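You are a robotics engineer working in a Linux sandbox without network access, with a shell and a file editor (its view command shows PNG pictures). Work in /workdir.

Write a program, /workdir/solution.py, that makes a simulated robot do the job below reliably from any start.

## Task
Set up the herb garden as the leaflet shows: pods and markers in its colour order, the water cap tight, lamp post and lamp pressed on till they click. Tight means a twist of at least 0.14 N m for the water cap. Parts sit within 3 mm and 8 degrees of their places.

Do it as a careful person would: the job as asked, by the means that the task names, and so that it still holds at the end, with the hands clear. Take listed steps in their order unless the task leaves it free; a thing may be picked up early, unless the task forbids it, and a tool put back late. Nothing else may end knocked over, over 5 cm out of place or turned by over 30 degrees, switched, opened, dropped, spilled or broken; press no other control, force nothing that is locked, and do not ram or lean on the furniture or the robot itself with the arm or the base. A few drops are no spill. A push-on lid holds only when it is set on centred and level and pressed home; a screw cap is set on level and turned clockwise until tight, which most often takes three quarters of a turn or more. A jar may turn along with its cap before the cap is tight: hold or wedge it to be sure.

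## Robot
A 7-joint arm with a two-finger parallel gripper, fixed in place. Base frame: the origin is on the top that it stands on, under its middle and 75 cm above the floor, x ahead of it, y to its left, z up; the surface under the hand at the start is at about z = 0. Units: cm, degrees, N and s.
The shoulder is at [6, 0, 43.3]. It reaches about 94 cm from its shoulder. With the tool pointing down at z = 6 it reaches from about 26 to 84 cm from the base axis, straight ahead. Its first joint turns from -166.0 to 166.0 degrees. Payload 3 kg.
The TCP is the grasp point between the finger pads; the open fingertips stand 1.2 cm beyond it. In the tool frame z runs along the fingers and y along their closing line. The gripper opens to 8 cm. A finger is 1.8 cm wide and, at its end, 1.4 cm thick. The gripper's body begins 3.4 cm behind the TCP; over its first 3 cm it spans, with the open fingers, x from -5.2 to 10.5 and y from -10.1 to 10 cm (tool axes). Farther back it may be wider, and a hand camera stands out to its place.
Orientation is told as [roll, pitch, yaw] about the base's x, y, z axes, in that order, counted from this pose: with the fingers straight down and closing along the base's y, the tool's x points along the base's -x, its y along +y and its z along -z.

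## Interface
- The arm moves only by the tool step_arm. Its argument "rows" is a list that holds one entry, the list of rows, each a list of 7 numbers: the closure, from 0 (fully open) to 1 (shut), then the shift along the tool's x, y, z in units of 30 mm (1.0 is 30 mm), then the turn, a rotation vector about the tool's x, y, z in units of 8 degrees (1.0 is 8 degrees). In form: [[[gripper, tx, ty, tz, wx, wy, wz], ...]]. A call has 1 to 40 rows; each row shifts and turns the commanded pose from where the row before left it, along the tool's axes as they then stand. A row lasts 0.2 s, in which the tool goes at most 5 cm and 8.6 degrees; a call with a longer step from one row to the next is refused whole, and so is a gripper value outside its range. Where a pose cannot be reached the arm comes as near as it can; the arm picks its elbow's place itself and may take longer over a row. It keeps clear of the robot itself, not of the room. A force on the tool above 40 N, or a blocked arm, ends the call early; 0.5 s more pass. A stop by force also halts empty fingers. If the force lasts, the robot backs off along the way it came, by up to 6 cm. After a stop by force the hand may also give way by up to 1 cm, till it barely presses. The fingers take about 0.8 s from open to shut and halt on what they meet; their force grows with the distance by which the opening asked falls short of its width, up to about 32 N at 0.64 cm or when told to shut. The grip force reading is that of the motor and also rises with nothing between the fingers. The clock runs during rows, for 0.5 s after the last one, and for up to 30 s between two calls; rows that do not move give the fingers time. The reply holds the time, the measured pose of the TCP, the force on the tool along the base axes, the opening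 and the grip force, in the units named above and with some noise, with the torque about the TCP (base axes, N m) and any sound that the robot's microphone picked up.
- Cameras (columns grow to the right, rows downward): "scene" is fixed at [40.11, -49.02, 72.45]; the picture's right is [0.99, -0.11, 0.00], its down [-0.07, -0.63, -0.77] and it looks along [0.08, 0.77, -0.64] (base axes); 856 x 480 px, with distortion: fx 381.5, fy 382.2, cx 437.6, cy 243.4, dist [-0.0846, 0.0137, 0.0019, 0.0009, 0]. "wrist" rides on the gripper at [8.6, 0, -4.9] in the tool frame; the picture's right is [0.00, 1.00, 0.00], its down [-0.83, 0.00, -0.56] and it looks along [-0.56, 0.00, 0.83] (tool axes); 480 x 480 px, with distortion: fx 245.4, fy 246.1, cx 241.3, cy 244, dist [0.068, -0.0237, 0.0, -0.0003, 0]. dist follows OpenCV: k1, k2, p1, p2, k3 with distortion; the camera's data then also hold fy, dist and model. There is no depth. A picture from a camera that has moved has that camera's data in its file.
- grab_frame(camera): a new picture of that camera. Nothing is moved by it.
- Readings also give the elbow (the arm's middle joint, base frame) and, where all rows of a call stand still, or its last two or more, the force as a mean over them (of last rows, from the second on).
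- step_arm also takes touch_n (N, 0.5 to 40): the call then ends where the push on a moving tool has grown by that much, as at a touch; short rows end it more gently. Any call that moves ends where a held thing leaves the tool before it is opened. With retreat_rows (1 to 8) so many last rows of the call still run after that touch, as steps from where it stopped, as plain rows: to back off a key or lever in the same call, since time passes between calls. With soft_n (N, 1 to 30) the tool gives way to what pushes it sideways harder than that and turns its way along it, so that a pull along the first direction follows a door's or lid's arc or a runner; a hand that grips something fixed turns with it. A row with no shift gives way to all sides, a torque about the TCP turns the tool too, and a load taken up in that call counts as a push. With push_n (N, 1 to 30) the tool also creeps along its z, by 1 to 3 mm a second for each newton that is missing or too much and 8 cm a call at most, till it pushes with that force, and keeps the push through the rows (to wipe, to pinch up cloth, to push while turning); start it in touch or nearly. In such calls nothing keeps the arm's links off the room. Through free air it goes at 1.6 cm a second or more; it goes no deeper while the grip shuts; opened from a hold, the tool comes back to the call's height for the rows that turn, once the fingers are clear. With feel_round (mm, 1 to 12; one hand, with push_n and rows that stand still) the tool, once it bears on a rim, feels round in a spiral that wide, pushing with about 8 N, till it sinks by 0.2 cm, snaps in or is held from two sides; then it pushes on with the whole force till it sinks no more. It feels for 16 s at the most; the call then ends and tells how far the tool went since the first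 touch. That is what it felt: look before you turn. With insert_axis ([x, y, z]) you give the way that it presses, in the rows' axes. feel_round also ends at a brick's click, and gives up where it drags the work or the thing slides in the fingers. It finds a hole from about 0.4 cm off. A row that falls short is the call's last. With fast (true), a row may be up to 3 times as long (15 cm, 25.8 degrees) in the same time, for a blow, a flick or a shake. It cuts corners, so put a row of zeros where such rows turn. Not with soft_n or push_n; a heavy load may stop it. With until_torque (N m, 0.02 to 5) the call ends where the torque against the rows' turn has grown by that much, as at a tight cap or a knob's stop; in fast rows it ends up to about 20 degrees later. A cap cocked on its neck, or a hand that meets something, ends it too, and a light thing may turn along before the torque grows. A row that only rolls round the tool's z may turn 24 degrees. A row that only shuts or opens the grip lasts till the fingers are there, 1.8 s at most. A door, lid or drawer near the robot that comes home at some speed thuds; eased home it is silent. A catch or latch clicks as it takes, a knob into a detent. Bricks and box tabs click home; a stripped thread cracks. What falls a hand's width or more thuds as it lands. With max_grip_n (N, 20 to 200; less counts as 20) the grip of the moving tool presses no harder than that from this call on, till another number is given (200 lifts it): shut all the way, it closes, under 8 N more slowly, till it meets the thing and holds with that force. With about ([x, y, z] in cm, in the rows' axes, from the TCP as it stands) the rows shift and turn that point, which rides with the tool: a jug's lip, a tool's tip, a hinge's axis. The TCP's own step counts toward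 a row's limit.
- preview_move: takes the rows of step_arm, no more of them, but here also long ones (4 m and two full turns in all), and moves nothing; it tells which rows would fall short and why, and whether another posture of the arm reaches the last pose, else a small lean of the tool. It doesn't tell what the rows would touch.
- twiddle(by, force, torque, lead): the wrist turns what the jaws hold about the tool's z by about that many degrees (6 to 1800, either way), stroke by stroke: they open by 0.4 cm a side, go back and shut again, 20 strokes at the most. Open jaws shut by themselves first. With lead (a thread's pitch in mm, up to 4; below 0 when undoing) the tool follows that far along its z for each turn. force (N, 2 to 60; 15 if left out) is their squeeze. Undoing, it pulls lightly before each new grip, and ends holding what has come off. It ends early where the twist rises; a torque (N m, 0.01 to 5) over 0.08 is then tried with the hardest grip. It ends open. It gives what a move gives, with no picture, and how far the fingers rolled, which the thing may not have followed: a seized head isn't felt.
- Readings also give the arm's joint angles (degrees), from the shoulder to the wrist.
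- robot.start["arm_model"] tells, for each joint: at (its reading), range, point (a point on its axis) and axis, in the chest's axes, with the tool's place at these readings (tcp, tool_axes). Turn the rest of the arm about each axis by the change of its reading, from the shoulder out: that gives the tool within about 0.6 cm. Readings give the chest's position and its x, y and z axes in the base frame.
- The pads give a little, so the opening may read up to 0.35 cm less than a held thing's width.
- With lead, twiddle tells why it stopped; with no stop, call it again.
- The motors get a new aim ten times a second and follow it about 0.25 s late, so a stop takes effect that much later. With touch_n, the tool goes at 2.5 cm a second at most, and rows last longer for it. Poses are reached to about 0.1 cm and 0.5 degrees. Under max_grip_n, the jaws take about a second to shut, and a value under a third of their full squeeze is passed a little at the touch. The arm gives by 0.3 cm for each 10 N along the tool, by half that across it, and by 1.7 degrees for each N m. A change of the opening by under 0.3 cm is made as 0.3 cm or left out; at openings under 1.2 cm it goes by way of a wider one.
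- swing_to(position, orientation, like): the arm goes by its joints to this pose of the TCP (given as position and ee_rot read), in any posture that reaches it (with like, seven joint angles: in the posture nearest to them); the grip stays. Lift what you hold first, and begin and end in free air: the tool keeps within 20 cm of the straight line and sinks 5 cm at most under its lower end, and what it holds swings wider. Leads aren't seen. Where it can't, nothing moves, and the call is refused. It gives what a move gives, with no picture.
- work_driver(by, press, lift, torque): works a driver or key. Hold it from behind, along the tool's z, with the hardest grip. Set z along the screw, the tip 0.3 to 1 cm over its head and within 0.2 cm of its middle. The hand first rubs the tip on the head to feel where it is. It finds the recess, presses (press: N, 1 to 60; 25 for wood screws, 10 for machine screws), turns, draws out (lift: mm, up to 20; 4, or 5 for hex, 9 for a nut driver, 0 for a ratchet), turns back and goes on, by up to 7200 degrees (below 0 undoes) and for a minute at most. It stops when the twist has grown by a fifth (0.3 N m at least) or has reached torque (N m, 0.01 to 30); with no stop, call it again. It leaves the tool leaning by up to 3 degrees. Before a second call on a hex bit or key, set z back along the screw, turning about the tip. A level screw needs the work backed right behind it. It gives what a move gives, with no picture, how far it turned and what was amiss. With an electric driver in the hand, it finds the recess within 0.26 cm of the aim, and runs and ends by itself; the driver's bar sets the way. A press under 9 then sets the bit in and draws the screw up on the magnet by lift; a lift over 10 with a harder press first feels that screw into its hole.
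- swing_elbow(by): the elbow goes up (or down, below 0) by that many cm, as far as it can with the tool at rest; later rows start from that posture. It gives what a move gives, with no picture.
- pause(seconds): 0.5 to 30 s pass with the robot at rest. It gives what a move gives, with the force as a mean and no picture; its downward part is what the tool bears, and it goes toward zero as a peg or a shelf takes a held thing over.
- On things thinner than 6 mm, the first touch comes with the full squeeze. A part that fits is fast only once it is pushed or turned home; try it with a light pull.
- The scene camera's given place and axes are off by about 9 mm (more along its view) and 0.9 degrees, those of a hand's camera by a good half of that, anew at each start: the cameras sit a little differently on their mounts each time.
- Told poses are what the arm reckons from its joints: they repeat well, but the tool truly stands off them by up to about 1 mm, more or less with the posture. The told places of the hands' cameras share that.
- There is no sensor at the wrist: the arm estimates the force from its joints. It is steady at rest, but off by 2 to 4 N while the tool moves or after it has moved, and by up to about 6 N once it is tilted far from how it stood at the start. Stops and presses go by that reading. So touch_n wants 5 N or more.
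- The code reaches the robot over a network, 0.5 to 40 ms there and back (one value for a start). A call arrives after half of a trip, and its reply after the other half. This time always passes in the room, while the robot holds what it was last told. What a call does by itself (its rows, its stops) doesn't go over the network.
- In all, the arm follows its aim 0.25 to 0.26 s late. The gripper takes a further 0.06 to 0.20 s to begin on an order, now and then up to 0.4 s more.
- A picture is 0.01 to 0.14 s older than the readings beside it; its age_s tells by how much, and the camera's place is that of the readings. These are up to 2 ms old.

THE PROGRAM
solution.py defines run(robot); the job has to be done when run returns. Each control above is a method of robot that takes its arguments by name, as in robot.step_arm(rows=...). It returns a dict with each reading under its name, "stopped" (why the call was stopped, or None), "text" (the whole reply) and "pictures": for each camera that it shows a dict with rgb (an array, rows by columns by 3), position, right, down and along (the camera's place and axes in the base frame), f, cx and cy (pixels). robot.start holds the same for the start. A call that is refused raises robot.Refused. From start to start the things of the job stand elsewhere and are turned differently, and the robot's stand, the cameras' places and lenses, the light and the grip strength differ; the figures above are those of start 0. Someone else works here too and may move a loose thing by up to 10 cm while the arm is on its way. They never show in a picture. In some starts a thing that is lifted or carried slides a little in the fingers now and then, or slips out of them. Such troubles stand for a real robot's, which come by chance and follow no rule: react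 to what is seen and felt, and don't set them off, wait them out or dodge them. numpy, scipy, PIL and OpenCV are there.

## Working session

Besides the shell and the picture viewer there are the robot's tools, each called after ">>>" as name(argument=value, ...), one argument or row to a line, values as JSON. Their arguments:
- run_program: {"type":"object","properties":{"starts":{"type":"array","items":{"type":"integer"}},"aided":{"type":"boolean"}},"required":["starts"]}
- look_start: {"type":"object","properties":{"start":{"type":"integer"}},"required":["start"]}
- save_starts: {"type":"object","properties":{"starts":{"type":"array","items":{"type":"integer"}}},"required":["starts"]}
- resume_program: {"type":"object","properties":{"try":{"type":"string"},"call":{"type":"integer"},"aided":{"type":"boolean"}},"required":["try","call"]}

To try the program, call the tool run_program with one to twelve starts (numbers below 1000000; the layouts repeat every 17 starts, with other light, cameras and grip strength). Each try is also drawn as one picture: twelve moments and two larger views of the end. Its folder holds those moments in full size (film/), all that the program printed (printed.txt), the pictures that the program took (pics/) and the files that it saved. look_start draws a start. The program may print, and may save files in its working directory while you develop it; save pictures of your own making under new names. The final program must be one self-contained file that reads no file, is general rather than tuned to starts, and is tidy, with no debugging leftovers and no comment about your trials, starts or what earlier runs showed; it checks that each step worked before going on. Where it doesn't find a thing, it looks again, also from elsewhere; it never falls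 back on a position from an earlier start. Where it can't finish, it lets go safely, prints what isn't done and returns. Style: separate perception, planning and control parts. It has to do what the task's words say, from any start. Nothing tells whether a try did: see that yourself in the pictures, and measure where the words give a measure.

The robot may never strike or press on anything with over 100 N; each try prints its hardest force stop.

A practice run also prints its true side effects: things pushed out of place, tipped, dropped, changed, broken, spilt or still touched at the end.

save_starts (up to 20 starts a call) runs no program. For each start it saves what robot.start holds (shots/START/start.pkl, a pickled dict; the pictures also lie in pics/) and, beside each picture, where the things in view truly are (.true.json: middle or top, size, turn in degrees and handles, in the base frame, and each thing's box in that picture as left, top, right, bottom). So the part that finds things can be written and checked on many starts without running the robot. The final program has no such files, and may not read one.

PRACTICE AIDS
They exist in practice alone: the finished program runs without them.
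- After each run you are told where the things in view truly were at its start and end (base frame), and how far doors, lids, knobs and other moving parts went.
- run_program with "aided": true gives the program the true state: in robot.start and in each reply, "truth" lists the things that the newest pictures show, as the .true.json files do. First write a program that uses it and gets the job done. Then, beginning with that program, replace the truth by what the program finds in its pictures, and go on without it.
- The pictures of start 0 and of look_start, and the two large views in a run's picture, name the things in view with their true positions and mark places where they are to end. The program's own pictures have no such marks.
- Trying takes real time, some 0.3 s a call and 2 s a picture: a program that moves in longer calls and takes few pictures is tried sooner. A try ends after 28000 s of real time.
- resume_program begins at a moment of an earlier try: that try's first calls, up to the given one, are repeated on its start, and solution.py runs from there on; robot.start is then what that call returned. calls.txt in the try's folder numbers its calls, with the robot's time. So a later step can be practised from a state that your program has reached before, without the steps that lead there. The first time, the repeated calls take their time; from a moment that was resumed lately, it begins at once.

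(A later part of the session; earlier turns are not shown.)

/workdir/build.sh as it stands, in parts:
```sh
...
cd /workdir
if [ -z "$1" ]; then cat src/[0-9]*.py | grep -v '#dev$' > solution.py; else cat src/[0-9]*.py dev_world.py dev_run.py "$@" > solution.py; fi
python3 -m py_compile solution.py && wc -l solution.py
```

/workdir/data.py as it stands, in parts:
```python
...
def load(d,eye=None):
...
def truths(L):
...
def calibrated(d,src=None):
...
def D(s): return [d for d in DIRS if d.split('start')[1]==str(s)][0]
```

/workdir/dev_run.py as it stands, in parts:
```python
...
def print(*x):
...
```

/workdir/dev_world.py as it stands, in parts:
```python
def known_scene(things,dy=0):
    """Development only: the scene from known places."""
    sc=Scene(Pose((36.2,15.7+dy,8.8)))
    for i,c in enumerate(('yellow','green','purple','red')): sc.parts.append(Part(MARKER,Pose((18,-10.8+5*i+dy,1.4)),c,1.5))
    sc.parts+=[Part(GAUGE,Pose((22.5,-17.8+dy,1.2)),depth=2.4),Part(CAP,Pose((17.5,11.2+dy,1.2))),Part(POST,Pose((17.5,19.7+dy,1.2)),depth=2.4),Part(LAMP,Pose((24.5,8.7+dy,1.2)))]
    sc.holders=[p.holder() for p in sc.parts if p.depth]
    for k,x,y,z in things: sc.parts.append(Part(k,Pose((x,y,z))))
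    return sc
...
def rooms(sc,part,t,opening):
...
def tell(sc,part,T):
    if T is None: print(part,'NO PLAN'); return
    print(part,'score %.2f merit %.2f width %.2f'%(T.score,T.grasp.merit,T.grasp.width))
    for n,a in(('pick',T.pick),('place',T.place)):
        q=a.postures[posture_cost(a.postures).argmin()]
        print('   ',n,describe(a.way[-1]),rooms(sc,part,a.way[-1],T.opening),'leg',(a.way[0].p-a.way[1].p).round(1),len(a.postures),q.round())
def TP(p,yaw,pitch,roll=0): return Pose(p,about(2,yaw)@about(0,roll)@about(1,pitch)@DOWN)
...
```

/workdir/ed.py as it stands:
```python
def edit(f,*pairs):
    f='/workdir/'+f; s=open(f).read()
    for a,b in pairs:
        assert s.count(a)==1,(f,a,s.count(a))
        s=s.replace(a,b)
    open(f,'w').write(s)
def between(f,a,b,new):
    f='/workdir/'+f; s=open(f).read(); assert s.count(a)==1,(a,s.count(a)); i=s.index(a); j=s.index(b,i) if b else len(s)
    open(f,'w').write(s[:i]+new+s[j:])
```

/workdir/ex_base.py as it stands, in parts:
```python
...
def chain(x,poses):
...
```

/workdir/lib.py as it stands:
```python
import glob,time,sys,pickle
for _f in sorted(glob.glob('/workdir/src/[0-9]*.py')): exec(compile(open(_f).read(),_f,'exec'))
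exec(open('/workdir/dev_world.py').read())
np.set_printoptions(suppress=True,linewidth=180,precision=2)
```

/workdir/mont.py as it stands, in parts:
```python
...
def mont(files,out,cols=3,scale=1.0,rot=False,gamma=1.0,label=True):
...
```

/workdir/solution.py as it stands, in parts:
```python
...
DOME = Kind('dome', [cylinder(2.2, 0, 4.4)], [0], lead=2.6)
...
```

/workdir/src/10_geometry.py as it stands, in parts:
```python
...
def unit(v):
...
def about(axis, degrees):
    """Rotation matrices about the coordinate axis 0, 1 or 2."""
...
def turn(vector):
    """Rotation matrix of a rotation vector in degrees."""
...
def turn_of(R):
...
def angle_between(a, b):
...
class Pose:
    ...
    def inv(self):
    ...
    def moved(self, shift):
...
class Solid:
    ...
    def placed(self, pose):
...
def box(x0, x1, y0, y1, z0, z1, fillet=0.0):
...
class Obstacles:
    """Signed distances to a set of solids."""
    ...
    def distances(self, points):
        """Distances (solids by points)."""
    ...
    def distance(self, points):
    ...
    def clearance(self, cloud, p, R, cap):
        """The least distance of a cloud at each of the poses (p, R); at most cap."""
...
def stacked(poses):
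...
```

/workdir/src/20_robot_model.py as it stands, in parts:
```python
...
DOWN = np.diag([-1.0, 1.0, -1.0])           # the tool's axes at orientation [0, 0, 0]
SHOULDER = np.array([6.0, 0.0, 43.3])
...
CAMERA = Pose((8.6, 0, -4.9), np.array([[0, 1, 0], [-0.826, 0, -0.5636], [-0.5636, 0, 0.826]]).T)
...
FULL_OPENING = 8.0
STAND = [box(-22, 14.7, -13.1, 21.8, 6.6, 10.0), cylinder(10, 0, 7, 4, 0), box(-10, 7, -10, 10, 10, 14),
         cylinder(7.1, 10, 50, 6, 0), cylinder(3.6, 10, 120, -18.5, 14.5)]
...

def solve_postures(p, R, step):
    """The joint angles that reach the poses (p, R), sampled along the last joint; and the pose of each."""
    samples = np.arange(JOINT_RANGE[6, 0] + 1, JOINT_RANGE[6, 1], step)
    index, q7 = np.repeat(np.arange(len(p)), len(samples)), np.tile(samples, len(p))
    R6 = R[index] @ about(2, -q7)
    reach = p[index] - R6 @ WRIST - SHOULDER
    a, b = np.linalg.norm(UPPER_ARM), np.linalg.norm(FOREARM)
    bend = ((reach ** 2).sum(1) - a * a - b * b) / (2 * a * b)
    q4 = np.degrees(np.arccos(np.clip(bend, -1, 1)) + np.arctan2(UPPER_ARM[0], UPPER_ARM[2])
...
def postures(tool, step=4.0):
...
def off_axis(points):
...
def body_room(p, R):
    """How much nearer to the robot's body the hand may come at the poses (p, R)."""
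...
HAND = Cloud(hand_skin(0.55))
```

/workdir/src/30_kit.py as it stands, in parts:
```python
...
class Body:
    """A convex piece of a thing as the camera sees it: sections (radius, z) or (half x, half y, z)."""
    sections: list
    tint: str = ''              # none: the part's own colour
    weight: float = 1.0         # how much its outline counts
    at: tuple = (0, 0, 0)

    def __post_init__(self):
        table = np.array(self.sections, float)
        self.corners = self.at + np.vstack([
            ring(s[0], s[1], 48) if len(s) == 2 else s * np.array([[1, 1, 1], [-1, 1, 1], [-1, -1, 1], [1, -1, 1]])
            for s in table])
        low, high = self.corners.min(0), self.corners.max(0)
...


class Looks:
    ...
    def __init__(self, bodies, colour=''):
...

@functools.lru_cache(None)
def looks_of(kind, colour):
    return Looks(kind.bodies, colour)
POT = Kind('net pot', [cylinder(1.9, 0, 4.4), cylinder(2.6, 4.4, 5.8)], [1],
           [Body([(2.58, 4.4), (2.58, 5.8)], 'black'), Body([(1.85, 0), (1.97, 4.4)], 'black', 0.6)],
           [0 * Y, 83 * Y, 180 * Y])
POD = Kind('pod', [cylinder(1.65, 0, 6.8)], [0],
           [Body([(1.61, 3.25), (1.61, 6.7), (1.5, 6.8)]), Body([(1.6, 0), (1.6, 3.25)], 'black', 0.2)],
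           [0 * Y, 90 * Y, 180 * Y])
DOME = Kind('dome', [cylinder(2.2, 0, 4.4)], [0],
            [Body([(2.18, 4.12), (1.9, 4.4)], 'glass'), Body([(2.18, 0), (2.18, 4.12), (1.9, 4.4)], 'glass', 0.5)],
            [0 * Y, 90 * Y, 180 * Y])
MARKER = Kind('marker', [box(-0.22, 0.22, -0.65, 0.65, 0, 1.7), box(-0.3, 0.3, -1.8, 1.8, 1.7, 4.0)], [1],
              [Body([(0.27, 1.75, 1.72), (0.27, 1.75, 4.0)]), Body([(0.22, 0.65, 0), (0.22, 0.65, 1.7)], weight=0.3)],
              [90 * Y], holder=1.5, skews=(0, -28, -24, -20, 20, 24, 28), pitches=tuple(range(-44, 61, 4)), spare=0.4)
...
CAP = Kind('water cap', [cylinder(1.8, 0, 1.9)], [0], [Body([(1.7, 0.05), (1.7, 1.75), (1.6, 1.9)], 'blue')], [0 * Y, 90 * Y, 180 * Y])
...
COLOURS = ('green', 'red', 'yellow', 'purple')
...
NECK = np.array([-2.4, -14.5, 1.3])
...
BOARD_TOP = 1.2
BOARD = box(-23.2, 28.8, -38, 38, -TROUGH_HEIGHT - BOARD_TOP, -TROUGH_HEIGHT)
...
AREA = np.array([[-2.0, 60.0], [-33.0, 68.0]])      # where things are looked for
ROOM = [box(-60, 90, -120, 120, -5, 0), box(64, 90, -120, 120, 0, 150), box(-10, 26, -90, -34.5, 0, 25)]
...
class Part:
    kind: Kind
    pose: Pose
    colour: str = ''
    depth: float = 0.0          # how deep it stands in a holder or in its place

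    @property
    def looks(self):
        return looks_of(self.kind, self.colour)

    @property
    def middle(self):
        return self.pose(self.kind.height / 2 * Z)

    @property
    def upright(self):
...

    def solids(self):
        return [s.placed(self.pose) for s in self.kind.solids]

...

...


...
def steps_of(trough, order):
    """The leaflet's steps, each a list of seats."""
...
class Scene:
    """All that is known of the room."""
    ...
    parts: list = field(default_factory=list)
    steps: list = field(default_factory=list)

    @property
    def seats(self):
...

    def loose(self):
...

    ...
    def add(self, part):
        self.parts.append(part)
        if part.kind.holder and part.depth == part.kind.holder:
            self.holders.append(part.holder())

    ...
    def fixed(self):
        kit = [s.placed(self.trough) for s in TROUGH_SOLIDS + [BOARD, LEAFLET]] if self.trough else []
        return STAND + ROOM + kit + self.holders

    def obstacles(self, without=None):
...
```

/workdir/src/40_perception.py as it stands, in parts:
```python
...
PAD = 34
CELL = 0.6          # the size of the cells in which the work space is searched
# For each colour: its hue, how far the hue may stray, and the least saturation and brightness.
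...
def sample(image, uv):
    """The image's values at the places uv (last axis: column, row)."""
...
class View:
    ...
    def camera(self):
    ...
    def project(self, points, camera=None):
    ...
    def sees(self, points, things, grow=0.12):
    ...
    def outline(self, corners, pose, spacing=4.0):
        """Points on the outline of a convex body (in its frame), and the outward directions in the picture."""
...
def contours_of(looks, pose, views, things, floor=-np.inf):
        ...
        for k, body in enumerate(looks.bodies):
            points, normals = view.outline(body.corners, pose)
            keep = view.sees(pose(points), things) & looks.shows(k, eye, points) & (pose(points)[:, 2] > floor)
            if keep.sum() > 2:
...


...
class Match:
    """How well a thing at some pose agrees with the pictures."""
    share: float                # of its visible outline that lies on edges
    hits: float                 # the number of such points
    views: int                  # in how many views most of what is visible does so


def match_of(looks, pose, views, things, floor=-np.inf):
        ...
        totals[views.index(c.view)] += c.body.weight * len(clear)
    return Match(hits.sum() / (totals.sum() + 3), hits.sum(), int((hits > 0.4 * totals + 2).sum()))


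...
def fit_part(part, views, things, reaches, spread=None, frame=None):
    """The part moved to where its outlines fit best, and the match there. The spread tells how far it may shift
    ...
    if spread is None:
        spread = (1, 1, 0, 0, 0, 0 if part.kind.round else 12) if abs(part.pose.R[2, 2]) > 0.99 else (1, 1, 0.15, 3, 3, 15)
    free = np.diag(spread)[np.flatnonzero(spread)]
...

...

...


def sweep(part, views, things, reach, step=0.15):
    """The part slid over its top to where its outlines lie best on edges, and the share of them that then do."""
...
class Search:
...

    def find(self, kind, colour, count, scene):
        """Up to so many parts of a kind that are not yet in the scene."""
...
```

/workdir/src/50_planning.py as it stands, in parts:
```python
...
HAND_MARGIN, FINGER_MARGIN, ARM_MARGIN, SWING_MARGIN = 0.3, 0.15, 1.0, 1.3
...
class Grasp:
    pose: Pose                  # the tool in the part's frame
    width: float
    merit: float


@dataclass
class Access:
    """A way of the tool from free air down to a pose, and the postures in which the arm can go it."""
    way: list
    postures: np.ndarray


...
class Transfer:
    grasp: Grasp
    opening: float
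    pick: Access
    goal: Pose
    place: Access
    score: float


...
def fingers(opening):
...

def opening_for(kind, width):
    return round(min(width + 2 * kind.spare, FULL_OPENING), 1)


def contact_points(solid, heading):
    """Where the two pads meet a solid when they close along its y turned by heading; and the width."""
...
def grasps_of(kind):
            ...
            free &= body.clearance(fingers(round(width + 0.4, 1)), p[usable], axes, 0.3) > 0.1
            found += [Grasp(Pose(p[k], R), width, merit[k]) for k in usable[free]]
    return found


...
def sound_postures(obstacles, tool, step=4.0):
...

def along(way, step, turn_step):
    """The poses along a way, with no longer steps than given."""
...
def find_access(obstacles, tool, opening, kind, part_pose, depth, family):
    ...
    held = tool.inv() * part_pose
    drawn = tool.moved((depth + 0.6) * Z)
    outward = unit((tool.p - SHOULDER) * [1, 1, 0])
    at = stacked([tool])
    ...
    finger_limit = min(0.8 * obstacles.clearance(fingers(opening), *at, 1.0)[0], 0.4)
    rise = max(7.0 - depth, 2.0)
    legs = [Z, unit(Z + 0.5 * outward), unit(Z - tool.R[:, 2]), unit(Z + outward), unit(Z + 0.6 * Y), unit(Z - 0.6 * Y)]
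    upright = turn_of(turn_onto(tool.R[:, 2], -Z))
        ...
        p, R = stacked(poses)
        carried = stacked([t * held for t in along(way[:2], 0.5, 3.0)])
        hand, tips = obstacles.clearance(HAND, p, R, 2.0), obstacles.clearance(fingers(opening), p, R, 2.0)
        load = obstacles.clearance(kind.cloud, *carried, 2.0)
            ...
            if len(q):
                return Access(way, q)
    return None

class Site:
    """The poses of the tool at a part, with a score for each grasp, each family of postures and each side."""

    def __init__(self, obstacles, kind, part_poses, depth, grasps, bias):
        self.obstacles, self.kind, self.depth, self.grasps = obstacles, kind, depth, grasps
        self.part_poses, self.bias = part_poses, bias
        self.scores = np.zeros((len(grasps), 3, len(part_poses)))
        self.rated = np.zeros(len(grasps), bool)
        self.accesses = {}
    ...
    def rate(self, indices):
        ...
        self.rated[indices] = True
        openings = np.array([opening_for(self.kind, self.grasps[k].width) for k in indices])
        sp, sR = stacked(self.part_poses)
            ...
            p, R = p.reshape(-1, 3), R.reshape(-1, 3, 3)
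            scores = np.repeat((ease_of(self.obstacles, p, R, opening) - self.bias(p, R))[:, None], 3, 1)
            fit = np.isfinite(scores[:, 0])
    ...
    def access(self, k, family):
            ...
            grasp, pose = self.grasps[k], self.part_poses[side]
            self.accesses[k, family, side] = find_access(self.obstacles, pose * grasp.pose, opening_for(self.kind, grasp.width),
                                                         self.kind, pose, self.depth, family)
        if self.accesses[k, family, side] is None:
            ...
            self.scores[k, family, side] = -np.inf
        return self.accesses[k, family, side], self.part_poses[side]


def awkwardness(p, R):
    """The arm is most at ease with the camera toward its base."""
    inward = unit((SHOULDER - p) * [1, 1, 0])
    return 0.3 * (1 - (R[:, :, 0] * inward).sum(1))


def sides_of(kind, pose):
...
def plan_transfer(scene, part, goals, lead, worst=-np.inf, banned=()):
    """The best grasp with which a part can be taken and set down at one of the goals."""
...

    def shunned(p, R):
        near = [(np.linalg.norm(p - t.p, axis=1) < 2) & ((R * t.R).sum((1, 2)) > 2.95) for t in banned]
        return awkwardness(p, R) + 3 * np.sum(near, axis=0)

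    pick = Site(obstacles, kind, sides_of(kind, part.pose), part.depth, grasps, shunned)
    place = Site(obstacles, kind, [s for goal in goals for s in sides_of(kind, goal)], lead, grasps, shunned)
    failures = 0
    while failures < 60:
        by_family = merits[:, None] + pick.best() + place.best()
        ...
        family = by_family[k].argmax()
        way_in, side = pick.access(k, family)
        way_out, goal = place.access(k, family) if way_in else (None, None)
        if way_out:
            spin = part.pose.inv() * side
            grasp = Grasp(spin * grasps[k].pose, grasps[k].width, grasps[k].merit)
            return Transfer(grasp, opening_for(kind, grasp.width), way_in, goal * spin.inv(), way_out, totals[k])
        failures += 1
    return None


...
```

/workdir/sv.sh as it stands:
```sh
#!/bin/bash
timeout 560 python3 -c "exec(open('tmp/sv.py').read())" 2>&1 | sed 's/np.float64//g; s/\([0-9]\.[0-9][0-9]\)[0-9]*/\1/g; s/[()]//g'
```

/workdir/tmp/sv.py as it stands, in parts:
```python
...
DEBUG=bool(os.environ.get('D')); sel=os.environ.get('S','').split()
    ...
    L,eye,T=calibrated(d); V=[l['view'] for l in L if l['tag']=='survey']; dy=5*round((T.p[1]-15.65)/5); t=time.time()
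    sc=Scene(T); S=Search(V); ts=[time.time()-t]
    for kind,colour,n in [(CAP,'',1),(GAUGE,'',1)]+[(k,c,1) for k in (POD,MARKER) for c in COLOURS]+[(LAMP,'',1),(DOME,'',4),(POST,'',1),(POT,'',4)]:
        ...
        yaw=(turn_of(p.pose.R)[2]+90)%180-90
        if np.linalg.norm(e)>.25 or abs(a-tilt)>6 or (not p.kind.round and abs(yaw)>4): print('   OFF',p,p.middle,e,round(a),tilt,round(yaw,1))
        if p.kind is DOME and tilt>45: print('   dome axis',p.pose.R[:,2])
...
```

```bash
cd /workdir; python3 - <<'E'
exec(open('/workdir/ed.py').read())
edit('src/30_kit.py',
("    at: tuple = (0, 0, 0)\n","    at: tuple = (0, 0, 0)\n    lying: bool = True          # whether its outline shows when the thing lies on its side\n"),
("Body([(2.18, 4.12), (1.9, 4.4)], 'glass'), Body(","Body([(2.18, 4.12), (1.9, 4.4)], 'glass', lying=False),\n             Body("),
("    depth: float = 0.0          # how deep it stands in a holder or in its place\n","    depth: float = 0.0          # how deep it stands in a holder or in its place\n    sure: bool = True           # False until a doubtful part has been looked at closely\n"),
("""    def solids(self):
        return [s.placed""","""    @property
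    def standing(self):
        return abs(self.pose.R[2, 2]) > 0.99

    def solids(self):
        return [s.placed"""),
("    steps: list = field(default_factory=list)\n","    steps: list = field(default_factory=list)\n    unseen: float = 26.0        # up to this height the work space counts as taken\n"),
("        return STAND + ROOM + kit + self.holders\n","        return STAND + ROOM + kit + self.holders + [box(*AREA.ravel(), 0, self.unseen)] * (self.unseen > 0)\n"))
edit('src/40_perception.py',
("""            points, normals = view.outline(body.corners, pose)
""","""            if not body.lying and abs(pose.R[2, 2]) < 0.7:
                continue
            points, normals = view.outline(body.corners, pose)
"""),
("    hits: float                 # the number of such points\n","    visible: float              # the number of points on that outline\n"),
("hits.sum() / (totals.sum() + 3), hits.sum(),","hits.sum() / (totals.sum() + 3), totals.sum(),"),
("if abs(part.pose.R[2, 2]) > 0.99 else (1, 1, 0.15, 3, 3, 15)","if part.standing else (1, 1, 0.1, 1, 1, 15)"),
("""@functools.lru_cache(None)
def rests_of""",'''def align(part, views, things, reach):
    """As sweep, but the part may turn on its top as well."""
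    best = sweep(part, views, things, reach)
    for angle in () if part.kind.round and part.standing else (16, 8, 4):
        part = best[0]
        turned = [replace(part, pose=part.pose.turned(about(2, a), part.middle)) for a in (angle, -angle)]
        best = max([best] + [sweep(t, views, things, 0.9) for t in turned], key=lambda f: f[1])
    return best


def refit(part, views, things):
    """The part where the views show it, near the place where it was, and the match there."""
    fitted, match = fit_part(part, views, things, FINE)
    if match.share < 0.55 and match.visible > PLAIN:
        farther, other = fit_part(sweep(part, views, things, 1.5)[0], views, things, FINE)
        if other.share > match.share + 0.15:
            return farther, other
    return fitted, match


def fit_held(part, view, things):
    """The part where it has slid to in the fingers, or None if the view doesn't tell that it has."""
    _, staying = fit_part(part, [view], things, (0.15, 0.1), (0.01, 0.01, 0.01, 0.1, 0.2, 0.1), view.tool)
    guesses = [replace(part, pose=part.pose.moved(-drop * Z).turned(turn(angle * view.tool.R[:, 1]), view.tool.p))
               for drop, angle in ((0, 0), (0.5, 0), (1.0, 0), (0, 12), (0, -12))]
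    slid, match = max((fit_part(guess, [view], things, FINE, (0.3, 0.03, 0.3, 0.5, 4, 0.5), view.tool) for guess in guesses),
                      key=lambda f: f[1].share)
    print('         held: staying %.2f slid %.2f' % (staying.share, match.share), 'foot', slid.pose.p - part.pose.p, 'turn', view.tool.R.T @ turn_of(slid.pose.R @ part.pose.R.T)) #dev
    return slid if match.share > max(staying.share + 0.2, 0.55) else None


@functools.lru_cache(None)
def rests_of'''),
("CELL = 0.6 ","FINE = (0.5, 0.3, 0.2, 0.1)     # how far edges are looked for in the rounds of a fit\nPLAIN = 18          # a part is in plain view when so many points of its outline are\nCELL = 0.6 "))
between('src/40_perception.py',"    def find(self, kind",None,'''    def best_rest(self, guesses, things):
        """Of the guesses for one spot the one that fits best, and its match."""
        swept = sorted((sweep(guess, self.views, things, 2.2) for guess in guesses), key=lambda f: -f[1])
        rivals = [part for part, score in swept[:4] if score > max(0.25, swept[0][1] - 0.2)]
        fits = [fit_part(align(part, self.views, things, 0.6)[0], self.views, things, FINE) for part in rivals]
        if DEBUG: print('      ', guesses[0], guesses[0].middle, [(round(f[1], 2), round(angle_between(f[0].pose.R[:, 2], Z))) for f in swept[:5]], [(round(f[1].share, 2), f[1].views, round(angle_between(f[0].pose.R[:, 2], Z))) for f in fits]) #dev
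        return max(fits, key=lambda f: f[1].share, default=(None, Match(0, 0, 0)))

    def find(self, kind, colour, count, scene):
        """Up to so many parts of a kind that are not yet in the scene."""
        things, found = scene.obstacles(), []
        for guesses in self.guesses(kind, colour, scene)[:count + 6]:
            if any(np.linalg.norm(guesses[0].middle - part.middle) < 3 for part, _ in found):
                continue
            part, match = self.best_rest(guesses, things)
            if match.share > 0.4 and match.views > 1 and things.distance(part.middle) > -0.3:
                found.append((replace(part, sure=part.upright and match.share > 0.62), match.share + 0.15 * part.upright))
            if sum(part.sure for part, _ in found) >= count:
                break
        best = []
        for part, _ in sorted(found, key=lambda f: -f[1]):
            if len(best) < count and all(np.linalg.norm(part.middle - other.middle) > 3 for other in best):
                best.append(part)
        return best
''')
edit('dev_world.py',("sc=Scene(Pose((36.2,15.7+dy,8.8)))","sc=Scene(Pose((36.2,15.7+dy,8.8)),unseen=0)"))
edit('tmp/sv.py',("sc=Scene(T);","sc=Scene(T,unseen=0);"),("if np.linalg.norm(e)>.25 or","if np.linalg.norm(e)>.3 or"))
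E
(S="0 1 3 4 9 10" ./sv.sh > tmp/o1.txt &  S="13 14 15 22 24 33" ./sv.sh > tmp/o2.txt; wait); cat tmp/o1.txt tmp/o2.txt
```

```text
   OFF lamp [24.41  8.71  2.55] [-0.08  0.11 -0.  ] 180 0 0.0
1_start0 30s {'water cap': 0.11, 'float gauge': 0.21, 'pod': 0.09, 'marker': 0.14, 'lamp': 0.14, 'dome': 0.17, 'lamp post': 0.11, 'net pot': 0.14} 
   OFF lamp [24.33  8.66  2.55] [-0.09  0.1   0.  ] 180 0 0.0
1_start1 28s {'water cap': 0.09, 'float gauge': 0.2, 'pod': 0.11, 'marker': 0.13, 'lamp': 0.13, 'dome': 0.19, 'lamp post': 0.1, 'net pot': 0.18} 
   OFF lamp [24.41  8.67  2.55] [-0.1   0.12 -0.  ] 180 0 0.0
1_start3 25s {'water cap': 0.1, 'float gauge': 0.22, 'pod': 0.09, 'marker': 0.13, 'lamp': 0.16, 'dome': 0.17, 'lamp post': 0.1, 'net pot': 0.08} 
   OFF lamp [24.34 13.84  2.55] [-0.12  0.11 -0.  ] 180 0 0.0
   dome axis [ 0.13  0.99 -0.01]
1_start4 24s {'water cap': 0.12, 'float gauge': 0.1, 'pod': 0.09, 'marker': 0.1, 'lamp': 0.16, 'dome': 0.23, 'lamp post': 0.12, 'net pot': 0.06} 
   MISSING lamp post  0
   OFF lamp [24.51  8.71  2.55] [-0.07  0.13  0.  ] 180 0 0.0
1_start9 31s {'water cap': 0.1, 'float gauge': 0.25, 'pod': 0.11, 'marker': 0.13, 'lamp': 0.14, 'dome': 0.18, 'net pot': 0.15} 
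   OFF lamp [24.47  8.7   2.55] [-0.1  0.1 -0. ] 180 0 0.0
_start10 19s {'water cap': 0.08, 'float gauge': 0.14, 'pod': 0.16, 'marker': 0.06, 'lamp': 0.14, 'dome': 0.11, 'lamp post': 0.09, 'net pot': 0.13} 
   OFF lamp [24.42 13.63  2.55] [-0.07  0.12 -0.  ] 180 0 0.0
_start13 35s {'water cap': 0.09, 'float gauge': 0.15, 'pod': 0.11, 'marker': 0.15, 'lamp': 0.14, 'dome': 0.15, 'lamp post': 0.1, 'net pot': 0.07} 
   OFF lamp [24.37  8.66  2.55] [-0.12  0.12 -0.  ] 180 0 0.0
   dome axis [-0.03  1.    0.  ]
_start14 28s {'water cap': 0.09, 'float gauge': 0.21, 'pod': 0.1, 'marker': 0.1, 'lamp': 0.17, 'dome': 0.27, 'lamp post': 0.11, 'net pot': 0.14} 
   OFF lamp [24.5   8.86  2.55] [-0.06  0.16 -0.  ] 180 0 0.0
_start15 27s {'water cap': 0.09, 'float gauge': 0.19, 'pod': 0.14, 'marker': 0.12, 'lamp': 0.17, 'dome': 0.09, 'lamp post': 0.11, 'net pot': 0.12} 
   OFF lamp [24.46 13.78  2.55] [-0.1   0.09 -0.  ] 180 0 0.0
_start22 29s {'water cap': 0.08, 'float gauge': 0.1, 'pod': 0.12, 'marker': 0.1, 'lamp': 0.14, 'dome': 0.12, 'lamp post': 0.12, 'net pot': 0.09} 
   OFF lamp [24.34  8.76  2.55] [-0.1   0.14  0.  ] 180 0 0.0
_start24 28s {'water cap': 0.09, 'float gauge': 0.2, 'pod': 0.11, 'marker': 0.13, 'lamp': 0.17, 'dome': 0.16, 'lamp post': 0.11, 'net pot': 0.09} 
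   MISSING lamp post  0
   OFF lamp [24.33  8.82  2.55] [-0.1   0.11 -0.  ] 180 0 0.0
_start33 25s {'water cap': 0.08, 'float gauge': 0.14, 'pod': 0.11, 'marker': 0.09, 'lamp': 0.14, 'dome': 0.15, 'net pot': 0.06} 
```

```bash
cd /workdir; python3 - <<'E'
exec(open('/workdir/ed.py').read())
edit('src/40_perception.py',("max(fits, key=lambda f: f[1].share, default=","max(fits, key=lambda f: f[1].share + 0.1 * f[0].upright, default="))
E
cat > tmp/a.py <<'E'
exec(open('data.py').read())
ims=[]
for s in (4,14,6,11):
    L,eye,T=calibrated(D(s)); V=[l['view'] for l in L if l['tag']=='survey']; H=[l['view'] for l in L if l['tag'].startswith('hover pod dome')]
    sc=Scene(T,unseen=0)
    for t in truths(L):
        if t['name']=='pod dome' and t['tilt']<45: sc.parts.append(Part(DOME,Pose(np.array(t['centre'])-2.2*Z)))
    for t in truths(L):
        if t['name']=='pod dome' and t['tilt']>45:
            c=np.array(t['centre']); O=sc.obstacles()
            for W,nm in ((V,'V'),(H,'H'),(H+V,'HV')):
              if not W: continue
              out=[]
              for sg in (1,-1,0):
                p=Part(DOME,Pose(c+sg*2.2*Y,about(0,sg*90)) if sg else Pose(c*[1,1,0]))
                p,sw=align(p,W,O,1.0)
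                p,m=fit_part(p,W,O,FINE); out.append('%d: %.2f %.2f %d %s'%(sg,sw,m.share,m.visible,p.middle-c))
              print(s,nm,out)
            p=Part(DOME,Pose(c+2.2*Y,about(0,90))); p,m=fit_part(align(p,H+V,O,1.0)[0],H+V,O,FINE)
            for v in (H+V):
                ax=p.pose.R[:,2]; w=v.camera.p-p.middle
                if abs(unit(w)@ax)<.45 and v.sees(p.middle[None]+2.3*Z,O):
                    side=unit(np.cross(ax,w)); g=np.arange(-3,3,.025); P=p.middle+g[None,:,None]*ax+g[:,None,None]*side
                    ims.append((sample(v.rgb,v.project(P))[...,::-1]**.8*255).astype(np.uint8))
mont(ims,'tmp/m.png',6)
E
timeout 300 python3 -c "exec(open('tmp/a.py').read())"
```

```text
4 V ['1: 0.72 0.63 35 [-0.02  0.12 -0.  ]', '-1: 0.74 0.68 39 [0.01 0.3  0.  ]', '0: 0.63 0.56 81 [-0.04  0.25  0.  ]']
4 H ['1: 0.69 0.65 41 [ 0.03  0.1  -0.02]', '-1: 0.66 0.59 41 [ 0.07  0.21 -0.03]', '0: 0.62 0.46 104 [-0.5   0.25  0.  ]']
4 HV ['1: 0.77 0.68 78 [ 0.01  0.11 -0.  ]', '-1: 0.75 0.66 81 [0.03 0.3  0.01]', '0: 0.58 0.45 184 [-0.38  0.29  0.  ]']
14 V ['1: 0.66 0.55 31 [-0.12  0.   -0.  ]', '-1: 0.67 0.60 31 [ 0.    0.14 -0.01]', '0: 0.64 0.45 80 [-0.2   0.03  0.  ]']
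14 H ['1: 0.70 0.69 50 [ 0.06 -0.08 -0.  ]', '-1: 0.69 0.64 52 [ 0.05 -0.04  0.01]', '0: 0.65 0.47 121 [-0.43  0.02  0.  ]']
14 HV ['1: 0.74 0.67 82 [ 0.06 -0.08 -0.02]', '-1: 0.74 0.58 82 [ 0.01  0.08 -0.07]', '0: 0.67 0.46 201 [-0.34  0.04  0.  ]']
6 V ['1: 0.66 0.77 19 [-0.06  0.02 -0.01]', '-1: 0.70 0.75 19 [-0.08  0.22 -0.  ]', '0: 0.60 0.48 40 [0.31 0.08 0.  ]']
6 H ['1: 0.59 0.55 24 [-0.01 -0.01 -0.03]', '-1: 0.60 0.48 26 [-0.15  0.22 -0.01]', '0: 0.48 0.32 62 [-0.54  0.09  0.  ]']
6 HV ['1: 0.71 0.67 44 [-0.04 -0.   -0.01]', '-1: 0.74 0.61 48 [-0.05  0.16  0.01]', '0: 0.45 0.33 102 [-0.13  0.06  0.  ]']
11 V ['1: 0.57 0.50 13 [ 0.08  0.05 -0.01]', '-1: 0.59 0.58 13 [-0.05  0.26 -0.01]', '0: 0.48 0.35 28 [-0.56 -0.07  0.  ]']
11 H ['1: 0.64 0.57 25 [-0.1   0.27 -0.02]', '-1: 0.66 0.53 27 [-0.08  0.35 -0.02]', '0: 0.52 0.35 62 [-0.49  0.31  0.  ]']
11 HV ['1: 0.71 0.59 37 [-0.09  0.26 -0.02]', '-1: 0.72 0.55 40 [-0.06  0.33 -0.01]', '0: 0.54 0.31 93 [-0.45  0.3   0.  ]']
```

View /workdir/tmp/m.png

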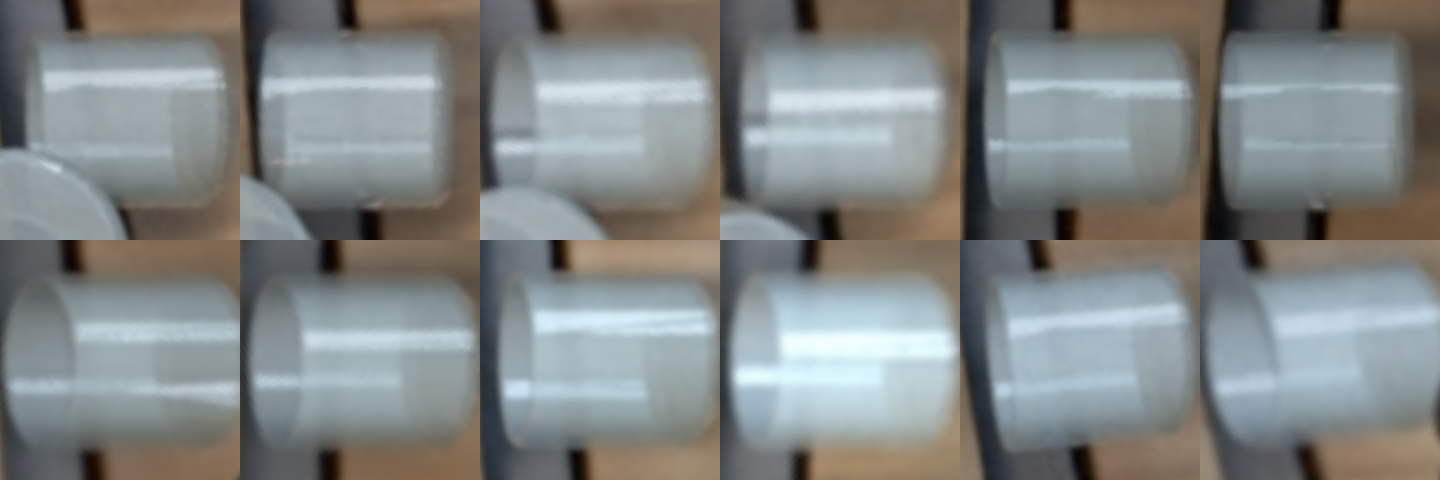

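```bash
cd /workdir; python3 - <<'E'
exec(open('/workdir/ed.py').read())
edit('src/40_perception.py',
("""        return max(fits, key=lambda f: f[1].share + 0.1 * f[0].upright, default=(None, Match(0, 0, 0)))
""","""        fits += [fit_part(replace(part, pose=part.pose.turned(about(2, 180), part.middle)), self.views, things, FINE)
                 for part, _ in fits if part.kind is DOME and not part.standing]
        return max(fits, key=lambda f: f[1].share + 0.1 * f[0].upright, default=(None, Match(0, 0, 0)))
"""))
edit('src/20_robot_model.py',
("""def solve_postures(""",'''def tool_pose(p, yaw, pitch):
    """The tool with its camera on the side opposite to the yaw, and lowered by the pitch."""
    return Pose(p, about(2, yaw) @ about(1, pitch) @ DOWN)


def solve_postures('''))
edit('src/50_planning.py',
("    width: float\n    merit: float\n","    width: float\n    opening: float\n    merit: float = 0.0\n"),
("""    way: list
    postures: np.ndarray
""",'''    way: list                   # in free air, just clear of the part, at the part
    postures: np.ndarray
    goal: Pose                  # the part's pose when the tool is at the way's end
'''),
("""    opening: float
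    pick: Access
    goal: Pose
    place: Access
""","""    pick: Access
    place: Access
"""),
("""def opening_for(kind, width):
    return round(min(width + 2 * kind.spare, FULL_OPENING), 1)


""",""),
("""            found += [Grasp(Pose(p[k], R), width, merit[k]) for k in usable[free]]""","""            found += [Grasp(Pose(p[k], R), width, round(width + 2 * kind.spare, 1), merit[k]) for k in usable[free]]"""),
("""def along(way, step, turn_step):""",'''def free_postures(obstacles, tool):
    """The postures in which the open hand can stand at a pose well clear of all things."""
    at = stacked([tool])
    room = min(body_room(*at)[0], *(obstacles.clearance(cloud, *at, 3.0)[0] for cloud in (HAND, fingers(FULL_OPENING))))
    return sound_postures(obstacles, tool) if room > SWING_MARGIN else np.zeros((0, 7))


def viewpoints(place, height):
    """For each of several sides, poses from which the hand's camera looks at a place; the better ones first."""
    bearing = np.degrees(np.arctan2(place[1] - SHOULDER[1], place[0] - SHOULDER[0]))
    for side in (0, 80, -80, 150, 40, -40):
        poses = []
        for rise, pitch in itertools.product((0, 5, 11, 18), (5, 25, 42)):
            R = tool_pose(place, bearing + side, pitch).R
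            sight = R @ about(1, -24) @ Z
            poses.append(Pose(place + sight * (height + rise) / sight[2] - R @ CAMERA.p, R))
        yield poses


def along(way, step, turn_step):'''),
("""    drawn = tool.moved((depth + 0.6) * Z)
""","""    drawn = tool.moved(max(depth + 0.6, 2.0) * Z)
    itself = Obstacles([s.placed(part_pose) for s in kind.solids])
"""),
("    rise = max(7.0 - depth, 2.0)\n","    rise = max(7.6 - (drawn.p - tool.p)[2], 2.0)\n"),
("""        carried = stacked([t * held for t in along(way[:2], 0.5, 3.0)])
""","""        upper = along(way[:2], 0.5, 3.0)
        carried = stacked([t * held for t in upper])
        if min(itself.clearance(cloud, *stacked(upper), 0.5).min() for cloud in (HAND, fingers(opening))) < 0.2:
            continue
"""),
("                return Access(way, q)\n","                return Access(way, q, part_pose)\n"),
("    def __init__(self, obstacles, kind, part_poses, depth, grasps, bias):\n","    def __init__(self, obstacles, kind, goals, depth, grasps, banned):\n"),
("""        self.part_poses, self.bias = part_poses, bias
        self.scores = np.zeros((len(grasps), 3, len(part_poses)))
""","""        self.part_poses, self.banned = [side for goal in goals for side in sides_of(kind, goal)], banned
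        self.scores = np.zeros((len(grasps), 3, len(self.part_poses)))
"""),
("np.array([opening_for(self.kind, self.grasps[k].width) for k in indices])","np.array([self.grasps[k].opening for k in indices])"),
("- self.bias(p, R))","- awkwardness(p, R, self.banned))"),
("""pose * grasp.pose, opening_for(self.kind, grasp.width),
                                                         self.kind""","""pose * grasp.pose, grasp.opening,
                                                         self.kind"""),
("        return self.accesses[k, family, side], self.part_poses[side]\n","        return self.accesses[k, family, side]\n"),
('''def awkwardness(p, R):
    """The arm is most at ease with the camera toward its base."""
    inward = unit((SHOULDER - p) * [1, 1, 0])
    return 0.3 * (1 - (R[:, :, 0] * inward).sum(1))
''','''def awkwardness(p, R, banned):
    """The arm is most at ease with the camera toward its base, and away from poses that it has failed at."""
    inward = unit((SHOULDER - p) * [1, 1, 0])
    near = [(np.linalg.norm(p - t.p, axis=1) < 2) & ((R * t.R).sum((1, 2)) > 2.95) for t in banned]
    return 0.3 * (1 - (R[:, :, 0] * inward).sum(1)) + 3 * np.sum(near, axis=0)
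'''),
("""
    def shunned(p, R):
        near = [(np.linalg.norm(p - t.p, axis=1) < 2) & ((R * t.R).sum((1, 2)) > 2.95) for t in banned]
        return awkwardness(p, R) + 3 * np.sum(near, axis=0)

    pick = Site(obstacles, kind, sides_of(kind, part.pose), part.depth, grasps, shunned)
    place = Site(obstacles, kind, [s for goal in goals for s in sides_of(kind, goal)], lead, grasps, shunned)
""","""    pick = Site(obstacles, kind, [part.pose], part.depth, grasps, banned)
    place = Site(obstacles, kind, goals, lead, grasps, banned)
"""),
("""        way_in, side = pick.access(k, family)
        way_out, goal = place.access(k, family) if way_in else (None, None)
        if way_out:
            spin = part.pose.inv() * side
            grasp = Grasp(spin * grasps[k].pose, grasps[k].width, grasps[k].merit)
            return Transfer(grasp, opening_for(kind, grasp.width), way_in, goal * spin.inv(), way_out, totals[k])
        failures += 1
    return None
""",'''        way_in = pick.access(k, family)
        way_out = way_in and place.access(k, family)
        if way_out:
            return Transfer(grasps[k], way_in, way_out, totals[k])
        failures += 1
    return None


def plan_access(obstacles, kind, grasp, goals, lead, banned, family=-1):
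    """The best way to one of the goals with a given grasp, if possible in the given family of postures."""
    site = Site(obstacles, kind, goals, lead, [grasp], banned)
    site.rate(np.array([0]))
    for _ in range(30):
        scores = site.best()[0] + 4 * (np.arange(3) == family)
        if not np.isfinite(scores).any():
            break
        access = site.access(0, scores.argmax())
        if access:
            return access
    return None


def stations(scene, part):
    """Where a part can be set down to be taken anew, a step nearer to upright; and how deep it then stands."""
    kind, tilt = part.kind, angle_between(part.pose.R[:, 2], Z)
    if kind is MARKER and not any(seat.part for seat in scene.seats if seat.kind is CAP):
        return [scene.trough * Pose(NECK - 1.65 * Z, about(2, yaw)) for yaw in range(0, 360, 15)], 1.65
    if kind.holder:
        return [], 0.0
    if tilt > 135 and kind.round:
        turns = [about(2, yaw) @ turn(kind.tilts[1]) for yaw in range(0, 360, 45)]
    else:
        turns = [np.eye(3)] if kind.round else [about(2, yaw) for yaw in range(0, 360, 30)]
    others = Obstacles([s for s in scene.fixed() if s.pose.p[2] + s.half[2] > BOARD_TOP + 0.5]
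                       + [s for other in scene.parts if other is not part for s in other.solids()])
    inner = BOARD.half[:2] - 5
    grid = np.stack(np.meshgrid(*[np.arange(-h, h, 1.5) for h in inner], [BOARD.half[2] + 2]), -1).reshape(-1, 3)
    spots = (scene.trough * BOARD.pose)(grid)
    merit = np.minimum(others.distance(spots), 11) - 0.2 * abs(off_axis(spots) - 42) - 0.02 * np.linalg.norm(spots - part.middle, axis=1)
    goals = []
    for _ in range(2):
        spot = spots[merit.argmax()]
        merit[np.linalg.norm(spots - spot, axis=1) < 7] = -99
        for R in turns:
            skin = kind.cloud.points.reshape(-1, 3) @ R.T
            pose = Pose(np.r_[spot[:2] - (R @ Z)[:2] * kind.height / 2, BOARD_TOP - skin[:, 2].min()], R)
            ends = (scene.trough * BOARD.pose).inv()(pose.p + skin)
            if others.clearance(kind.cloud, *stacked([pose]), 2.0)[0] > 1.5 and (abs(ends[:, :2]) < BOARD.half[:2] + 3).all():
                goals.append(pose)
    return goals, 0.0


@dataclass
class Move:
    """What is to be done with a part next: it goes to its seat or, without one, to a station."""
    part: Part
    goals: list
    lead: float
    seat: Seat = None
    transfer: Transfer = None


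def plan_move(scene, seats, banned):
    """The next move toward filling one of the seats."""
    def room(part):
        others = Obstacles([s for other in scene.loose() if other is not part for s in other.solids()])
        return np.sort(others.distances(part.middle)[:, 0])[:3].clip(0, 8).sum()

    def straight(part):
        seat = next(s for s in seats if s.colour == part.colour)
        goals = [seat.pose] if part.kind.round else [facing(seat.pose, part)]
        return Move(part, goals, seat.lead, seat)

    parts = [part for part in scene.loose() if any((s.kind, s.colour) == (part.kind, part.colour) for s in seats)]
    parts.sort(key=lambda part: (not part.upright, -room(part)))
    in_the_way = [other for other in scene.loose() if other not in parts and other.kind.round
                  and any(np.linalg.norm(other.middle - part.middle) < 13 for part in parts)]
    in_the_way.sort(key=lambda other: min(np.linalg.norm(other.middle - part.middle) for part in parts))
    options = itertools.chain(
        ((straight(part), -6.5) for part in parts if part.upright),
        ((Move(part, *stations(scene, part)), -16) for part in parts if not (part.upright and part.parked)),
        ((straight(part), -25) for part in parts),
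        ((Move(other, *stations(scene, other)), -16) for other in in_the_way if not other.parked))
    for move, worst in options:
        move.transfer = move.goals and plan_transfer(scene, move.part, move.goals, move.lead, worst, banned)
        print('      option', move.part, 'seat' if move.seat else 'station', len(move.goals), move.transfer and round(move.transfer.score, 1)) #dev
        if move.transfer:
            return move
    return None


def facing(pose, part):
    """The pose of a seat, or the same turned about, such that the part shows the side that it showed at first."""
    return pose * Pose(R=about(2, 180 * part.backward))
'''))
edit('src/30_kit.py',("    sure: bool = True ","    backward: bool = False      # whether its y ran against the trough's when it was found\n    parked: bool = False        # whether it has been set down at a station\n    sure: bool = True "),
("""        self.parts.append(part)
        if part""","""        part.backward = part.pose.R[:, 1] @ self.trough.R[:, 1] < 0
        self.parts.append(part)
        if part"""))
edit('dev_world.py',("rooms(sc,part,a.way[-1],T.opening)","rooms(sc,part,a.way[-1],T.grasp.opening)"))
E
cat > tmp/plan.py <<'E'
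exec(open('lib.py').read())
import json,os
def layout(s):
    dy=5*(s in (4,5,6,8,12,13)); sc=known_scene([],dy); T={}
    fs=glob.glob('shots/%d/pics/*.true.json'%s); ts=[t for f in fs for t in json.load(open(f))['things']]
    for d in glob.glob('runs/02[01]_start*'):
        if int(d.split('start')[1])%17==s: ts+=[t for l in pickle.load(open(d+'/log.pkl','rb')) for t in l['truth'] or []]
    for t in ts:
        k={'net pot':POT,'seed pod':POD,'pod dome':DOME}.get(t['name'])
        if k and all(np.linalg.norm(np.array(t['centre'])-p.middle)>1.5 for p in sc.parts):
            R=np.eye(3)
            if t['tilt']>45: R=about(2,t['yaw']-90+90*(k is not DOME))@about(1,t['tilt'])
            sc.parts.append(Part(k,Pose(np.array(t['centre'])-R[:,2]*k.height/2,R),COLOURS[sum(p.kind is POD for p in sc.parts)%4] if k is POD else ''))
    f='tmp/parts_%d.pkl'%s
    if os.path.exists(f):
        for n,c,d,p,R in pickle.load(open(f,'rb')):
            for q in sc.parts:
                if q.kind.name==n and not q.upright and np.linalg.norm(q.middle-p-R[:,2]*q.kind.height/2)<1:
                    if q.kind is DOME and R[1,2]>0: continue
                    q.pose=Pose(q.middle-R[:,2]*q.kind.height/2,R)
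    sc.steps=steps_of(sc.trough,COLOURS); return sc
_p=print
VERB=os.environ.get('V')
def print(*a):
    if VERB: _p(*a)
for s in map(int,os.environ['S'].split()):
    sc=layout(s); out=[]; t0=time.time()
    for step in sc.steps[int(os.environ.get('A',0)):int(os.environ.get('B',9))]:
        for _ in range(12):
            seats=[x for x in step if not x.part]
            if not seats: break
            if not any((p.kind,p.colour)==(x.kind,x.colour) for p in sc.loose() for x in seats): out.append('(no %s)'%seats[0].kind.name); break
            t=time.time(); m=plan_move(sc,seats,[])
            if not m: out.append('NOPLAN '+seats[0].kind.name); break
            if VERB: tell(sc,m.part,m.transfer)
            out.append('%s%s%s %.0f%s'%(str(m.part)[:3],'' if m.part.upright else '_','' if m.seat else '>st',m.transfer.score,' %.0fs'%(time.time()-t) if time.time()-t>5 else ''))
            m.part.pose=m.transfer.place.goal; m.part.depth=m.lead; m.part.parked=True
            if m.seat: m.seat.part=m.part
    _p(s,'%.0fs'%(time.time()-t0),', '.join(out),flush=True)
E
(S="0 6" timeout 500 python3 -c "exec(open('tmp/plan.py').read())" > tmp/o1.txt 2>&1 &  S="4 14" timeout 500 python3 -c "exec(open('tmp/plan.py').read())" > tmp/o2.txt 2>&1; wait); cat tmp/o1.txt tmp/o2.txt
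```

```text
0 131s net -1, net -1, net -1, net_>st -1, net -1, red -1 7s, pur -1, gre -1 7s, yel -1 7s, dom 1, dom 1, dom -0, dom -0, yel>st -5 15s, yel -1, gre>st -8 9s, gre -1 6s, pur>st -10 6s, pur -0, red>st -4 9s, red -0, flo 0, wat -4, lam -1, lam -6 12s
6 161s net -1, net -1, net -1, NOPLAN net pot, gre -1 6s, yel -1 7s, red -1 7s, NOPLAN pod, dom 1, dom 0, dom 0, dom_>st -4, dom 0, yel>st -8 10s, yel -1, gre>st -9 9s, gre -1 6s, pur>st -9 8s, pur -1, red -6 6s, flo -0, wat -4, lam -0, lam -3
4 141s net -1, net -1, net -1, net -1, yel -1 8s, red -1 7s, gre -1 6s, pur -1, dom 0, dom 0, NOPLAN dome, yel>st -8 9s, yel -0, gre>st -9 6s, gre -1, pur>st -9 5s, pur -0, red -6, flo -0, wat -4, lam -0, lam -3
14 90s net -1, net -1, net -1, net_>st -1, net -1, yel -1, red -1, gre -2, pur -1, dom 1, dom 0, dom -0, dom_>st -1, dom 0, yel>st -5 8s, yel -1, gre>st -8 6s, gre -1, pur>st -10, pur -0, red>st -4 9s, red -0, flo 0, wat -4, lam -1, lam -6 6s
```

```bash
cd /workdir; (V=1 S="6" B=2 timeout 500 python3 -c "exec(open('tmp/plan.py').read()); _p([(str(p),p.middle,p.pose.R[:,2]) for p in sc.loose() if p.kind in (POT,POD)])" > tmp/o1.txt 2>&1 &  V=1 S="4" A=2 B=3 timeout 500 python3 -c "exec(open('tmp/plan.py').read()); _p([(str(p),p.middle,p.pose.R[:,2]) for p in sc.loose() if p.kind is DOME])" > tmp/o2.txt 2>&1; wait); cat tmp/o1.txt tmp/o2.txt | grep -v -E "^ +(pick|place)|merit"; grep -h -o '"name": "seed pod", "centre": \[8[^}]*' shots/6/pics/*true.json shots/13/pics/*true.json; python3 - <<'E'
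import json,glob
for s in range(17):
    T={(t['name'],tuple(t['centre'])):t for f in glob.glob('/workdir/shots/%d/pics/*.true.json'%s) for t in json.load(open(f))['things']}
    print(s,[(t['name'],t['centre'],t['yaw'],t['tilt']) for t in T.values() if t.get('tilt',0)>5])
E
```

```text
      option net pot seat 1 -0.5
      option net pot seat 1 -0.6
      option net pot seat 1 -0.9
      option net pot station 2 None
      option net pot seat 1 None
      option purple pod station 2 None
      option green pod seat 1 -0.7
      option yellow pod seat 1 -1.1
      option red pod seat 1 -0.8
      option purple pod station 2 None
      option purple pod seat 1 None
      option net pot station 2 None
6 79s net -1, net -1, net -1, NOPLAN net pot, gre -1 7s, yel -1 7s, red -1 6s, NOPLAN pod
[('net pot', array([ 7.1, 49.2,  2.3]), array([-0.07,  0.99,  0.12])), ('purple pod', array([ 7.2, 44.6,  1.6]), array([0.02, 1.  , 0.  ]))]
      option dome seat 1 0.5
      option dome seat 1 0.1
      option dome seat 1 None
      option dome station 2 None
      option dome station 2 None
      option dome seat 1 None
      option dome seat 1 None
      option float gauge station 0 []
4 77s dom 0, dom 0, NOPLAN dome
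[('dome', array([ 31.6, -16.8,   3.4]), array([0., 0., 1.])), ('dome', array([ 35.4, -20.2,   2.2]), array([-0.1 , -0.99,  0.  ]))]
"name": "seed pod", "centre": [8.0, 35.0, 3.4], "size": [3.3, 3.3, 6.8], "yaw": -59.0, "tilt": 0, "foot_top_z": [0.0, 6.8], "box": [432, 161, 450, 193]
"name": "seed pod", "centre": [8.0, 35.0, 3.4], "size": [3.3, 3.3, 6.8], "yaw": -59.0, "tilt": 0, "foot_top_z": [0.0, 6.8], "box": [109, -1, 158, 35]
0 [('net pot', [6.6, 42.5, 2.4], 102.0, 82)]
1 []
2 []
3 []
4 [('pod dome', [35.4, -20.2, 2.2], -6.0, 90)]
5 []
6 [('net pot', [7.1, 49.2, 2.3], 94.0, 83), ('seed pod', [7.2, 44.6, 1.6], 89.0, 90), ('pod dome', [26.6, -20.2, 2.2], -1.0, 90)]
7 []
8 []
9 [('net pot', [9.9, 39.3, 2.4], 129.0, 82)]
10 [('net pot', [6.2, 42.1, 2.3], -77.0, 81)]
11 [('net pot', [7.0, 49.3, 2.4], -77.0, 82), ('pod dome', [39.0, -25.2, 2.2], 177.0, 90)]
12 []
13 [('seed pod', [7.1, 36.1, 1.6], -89.0, 90)]
14 [('net pot', [7.0, 40.5, 2.4], 104.0, 82), ('pod dome', [42.6, -25.0, 2.2], 3.0, 90)]
15 [('net pot', [6.0, 41.7, 2.4], 88.0, 82)]
16 []
```

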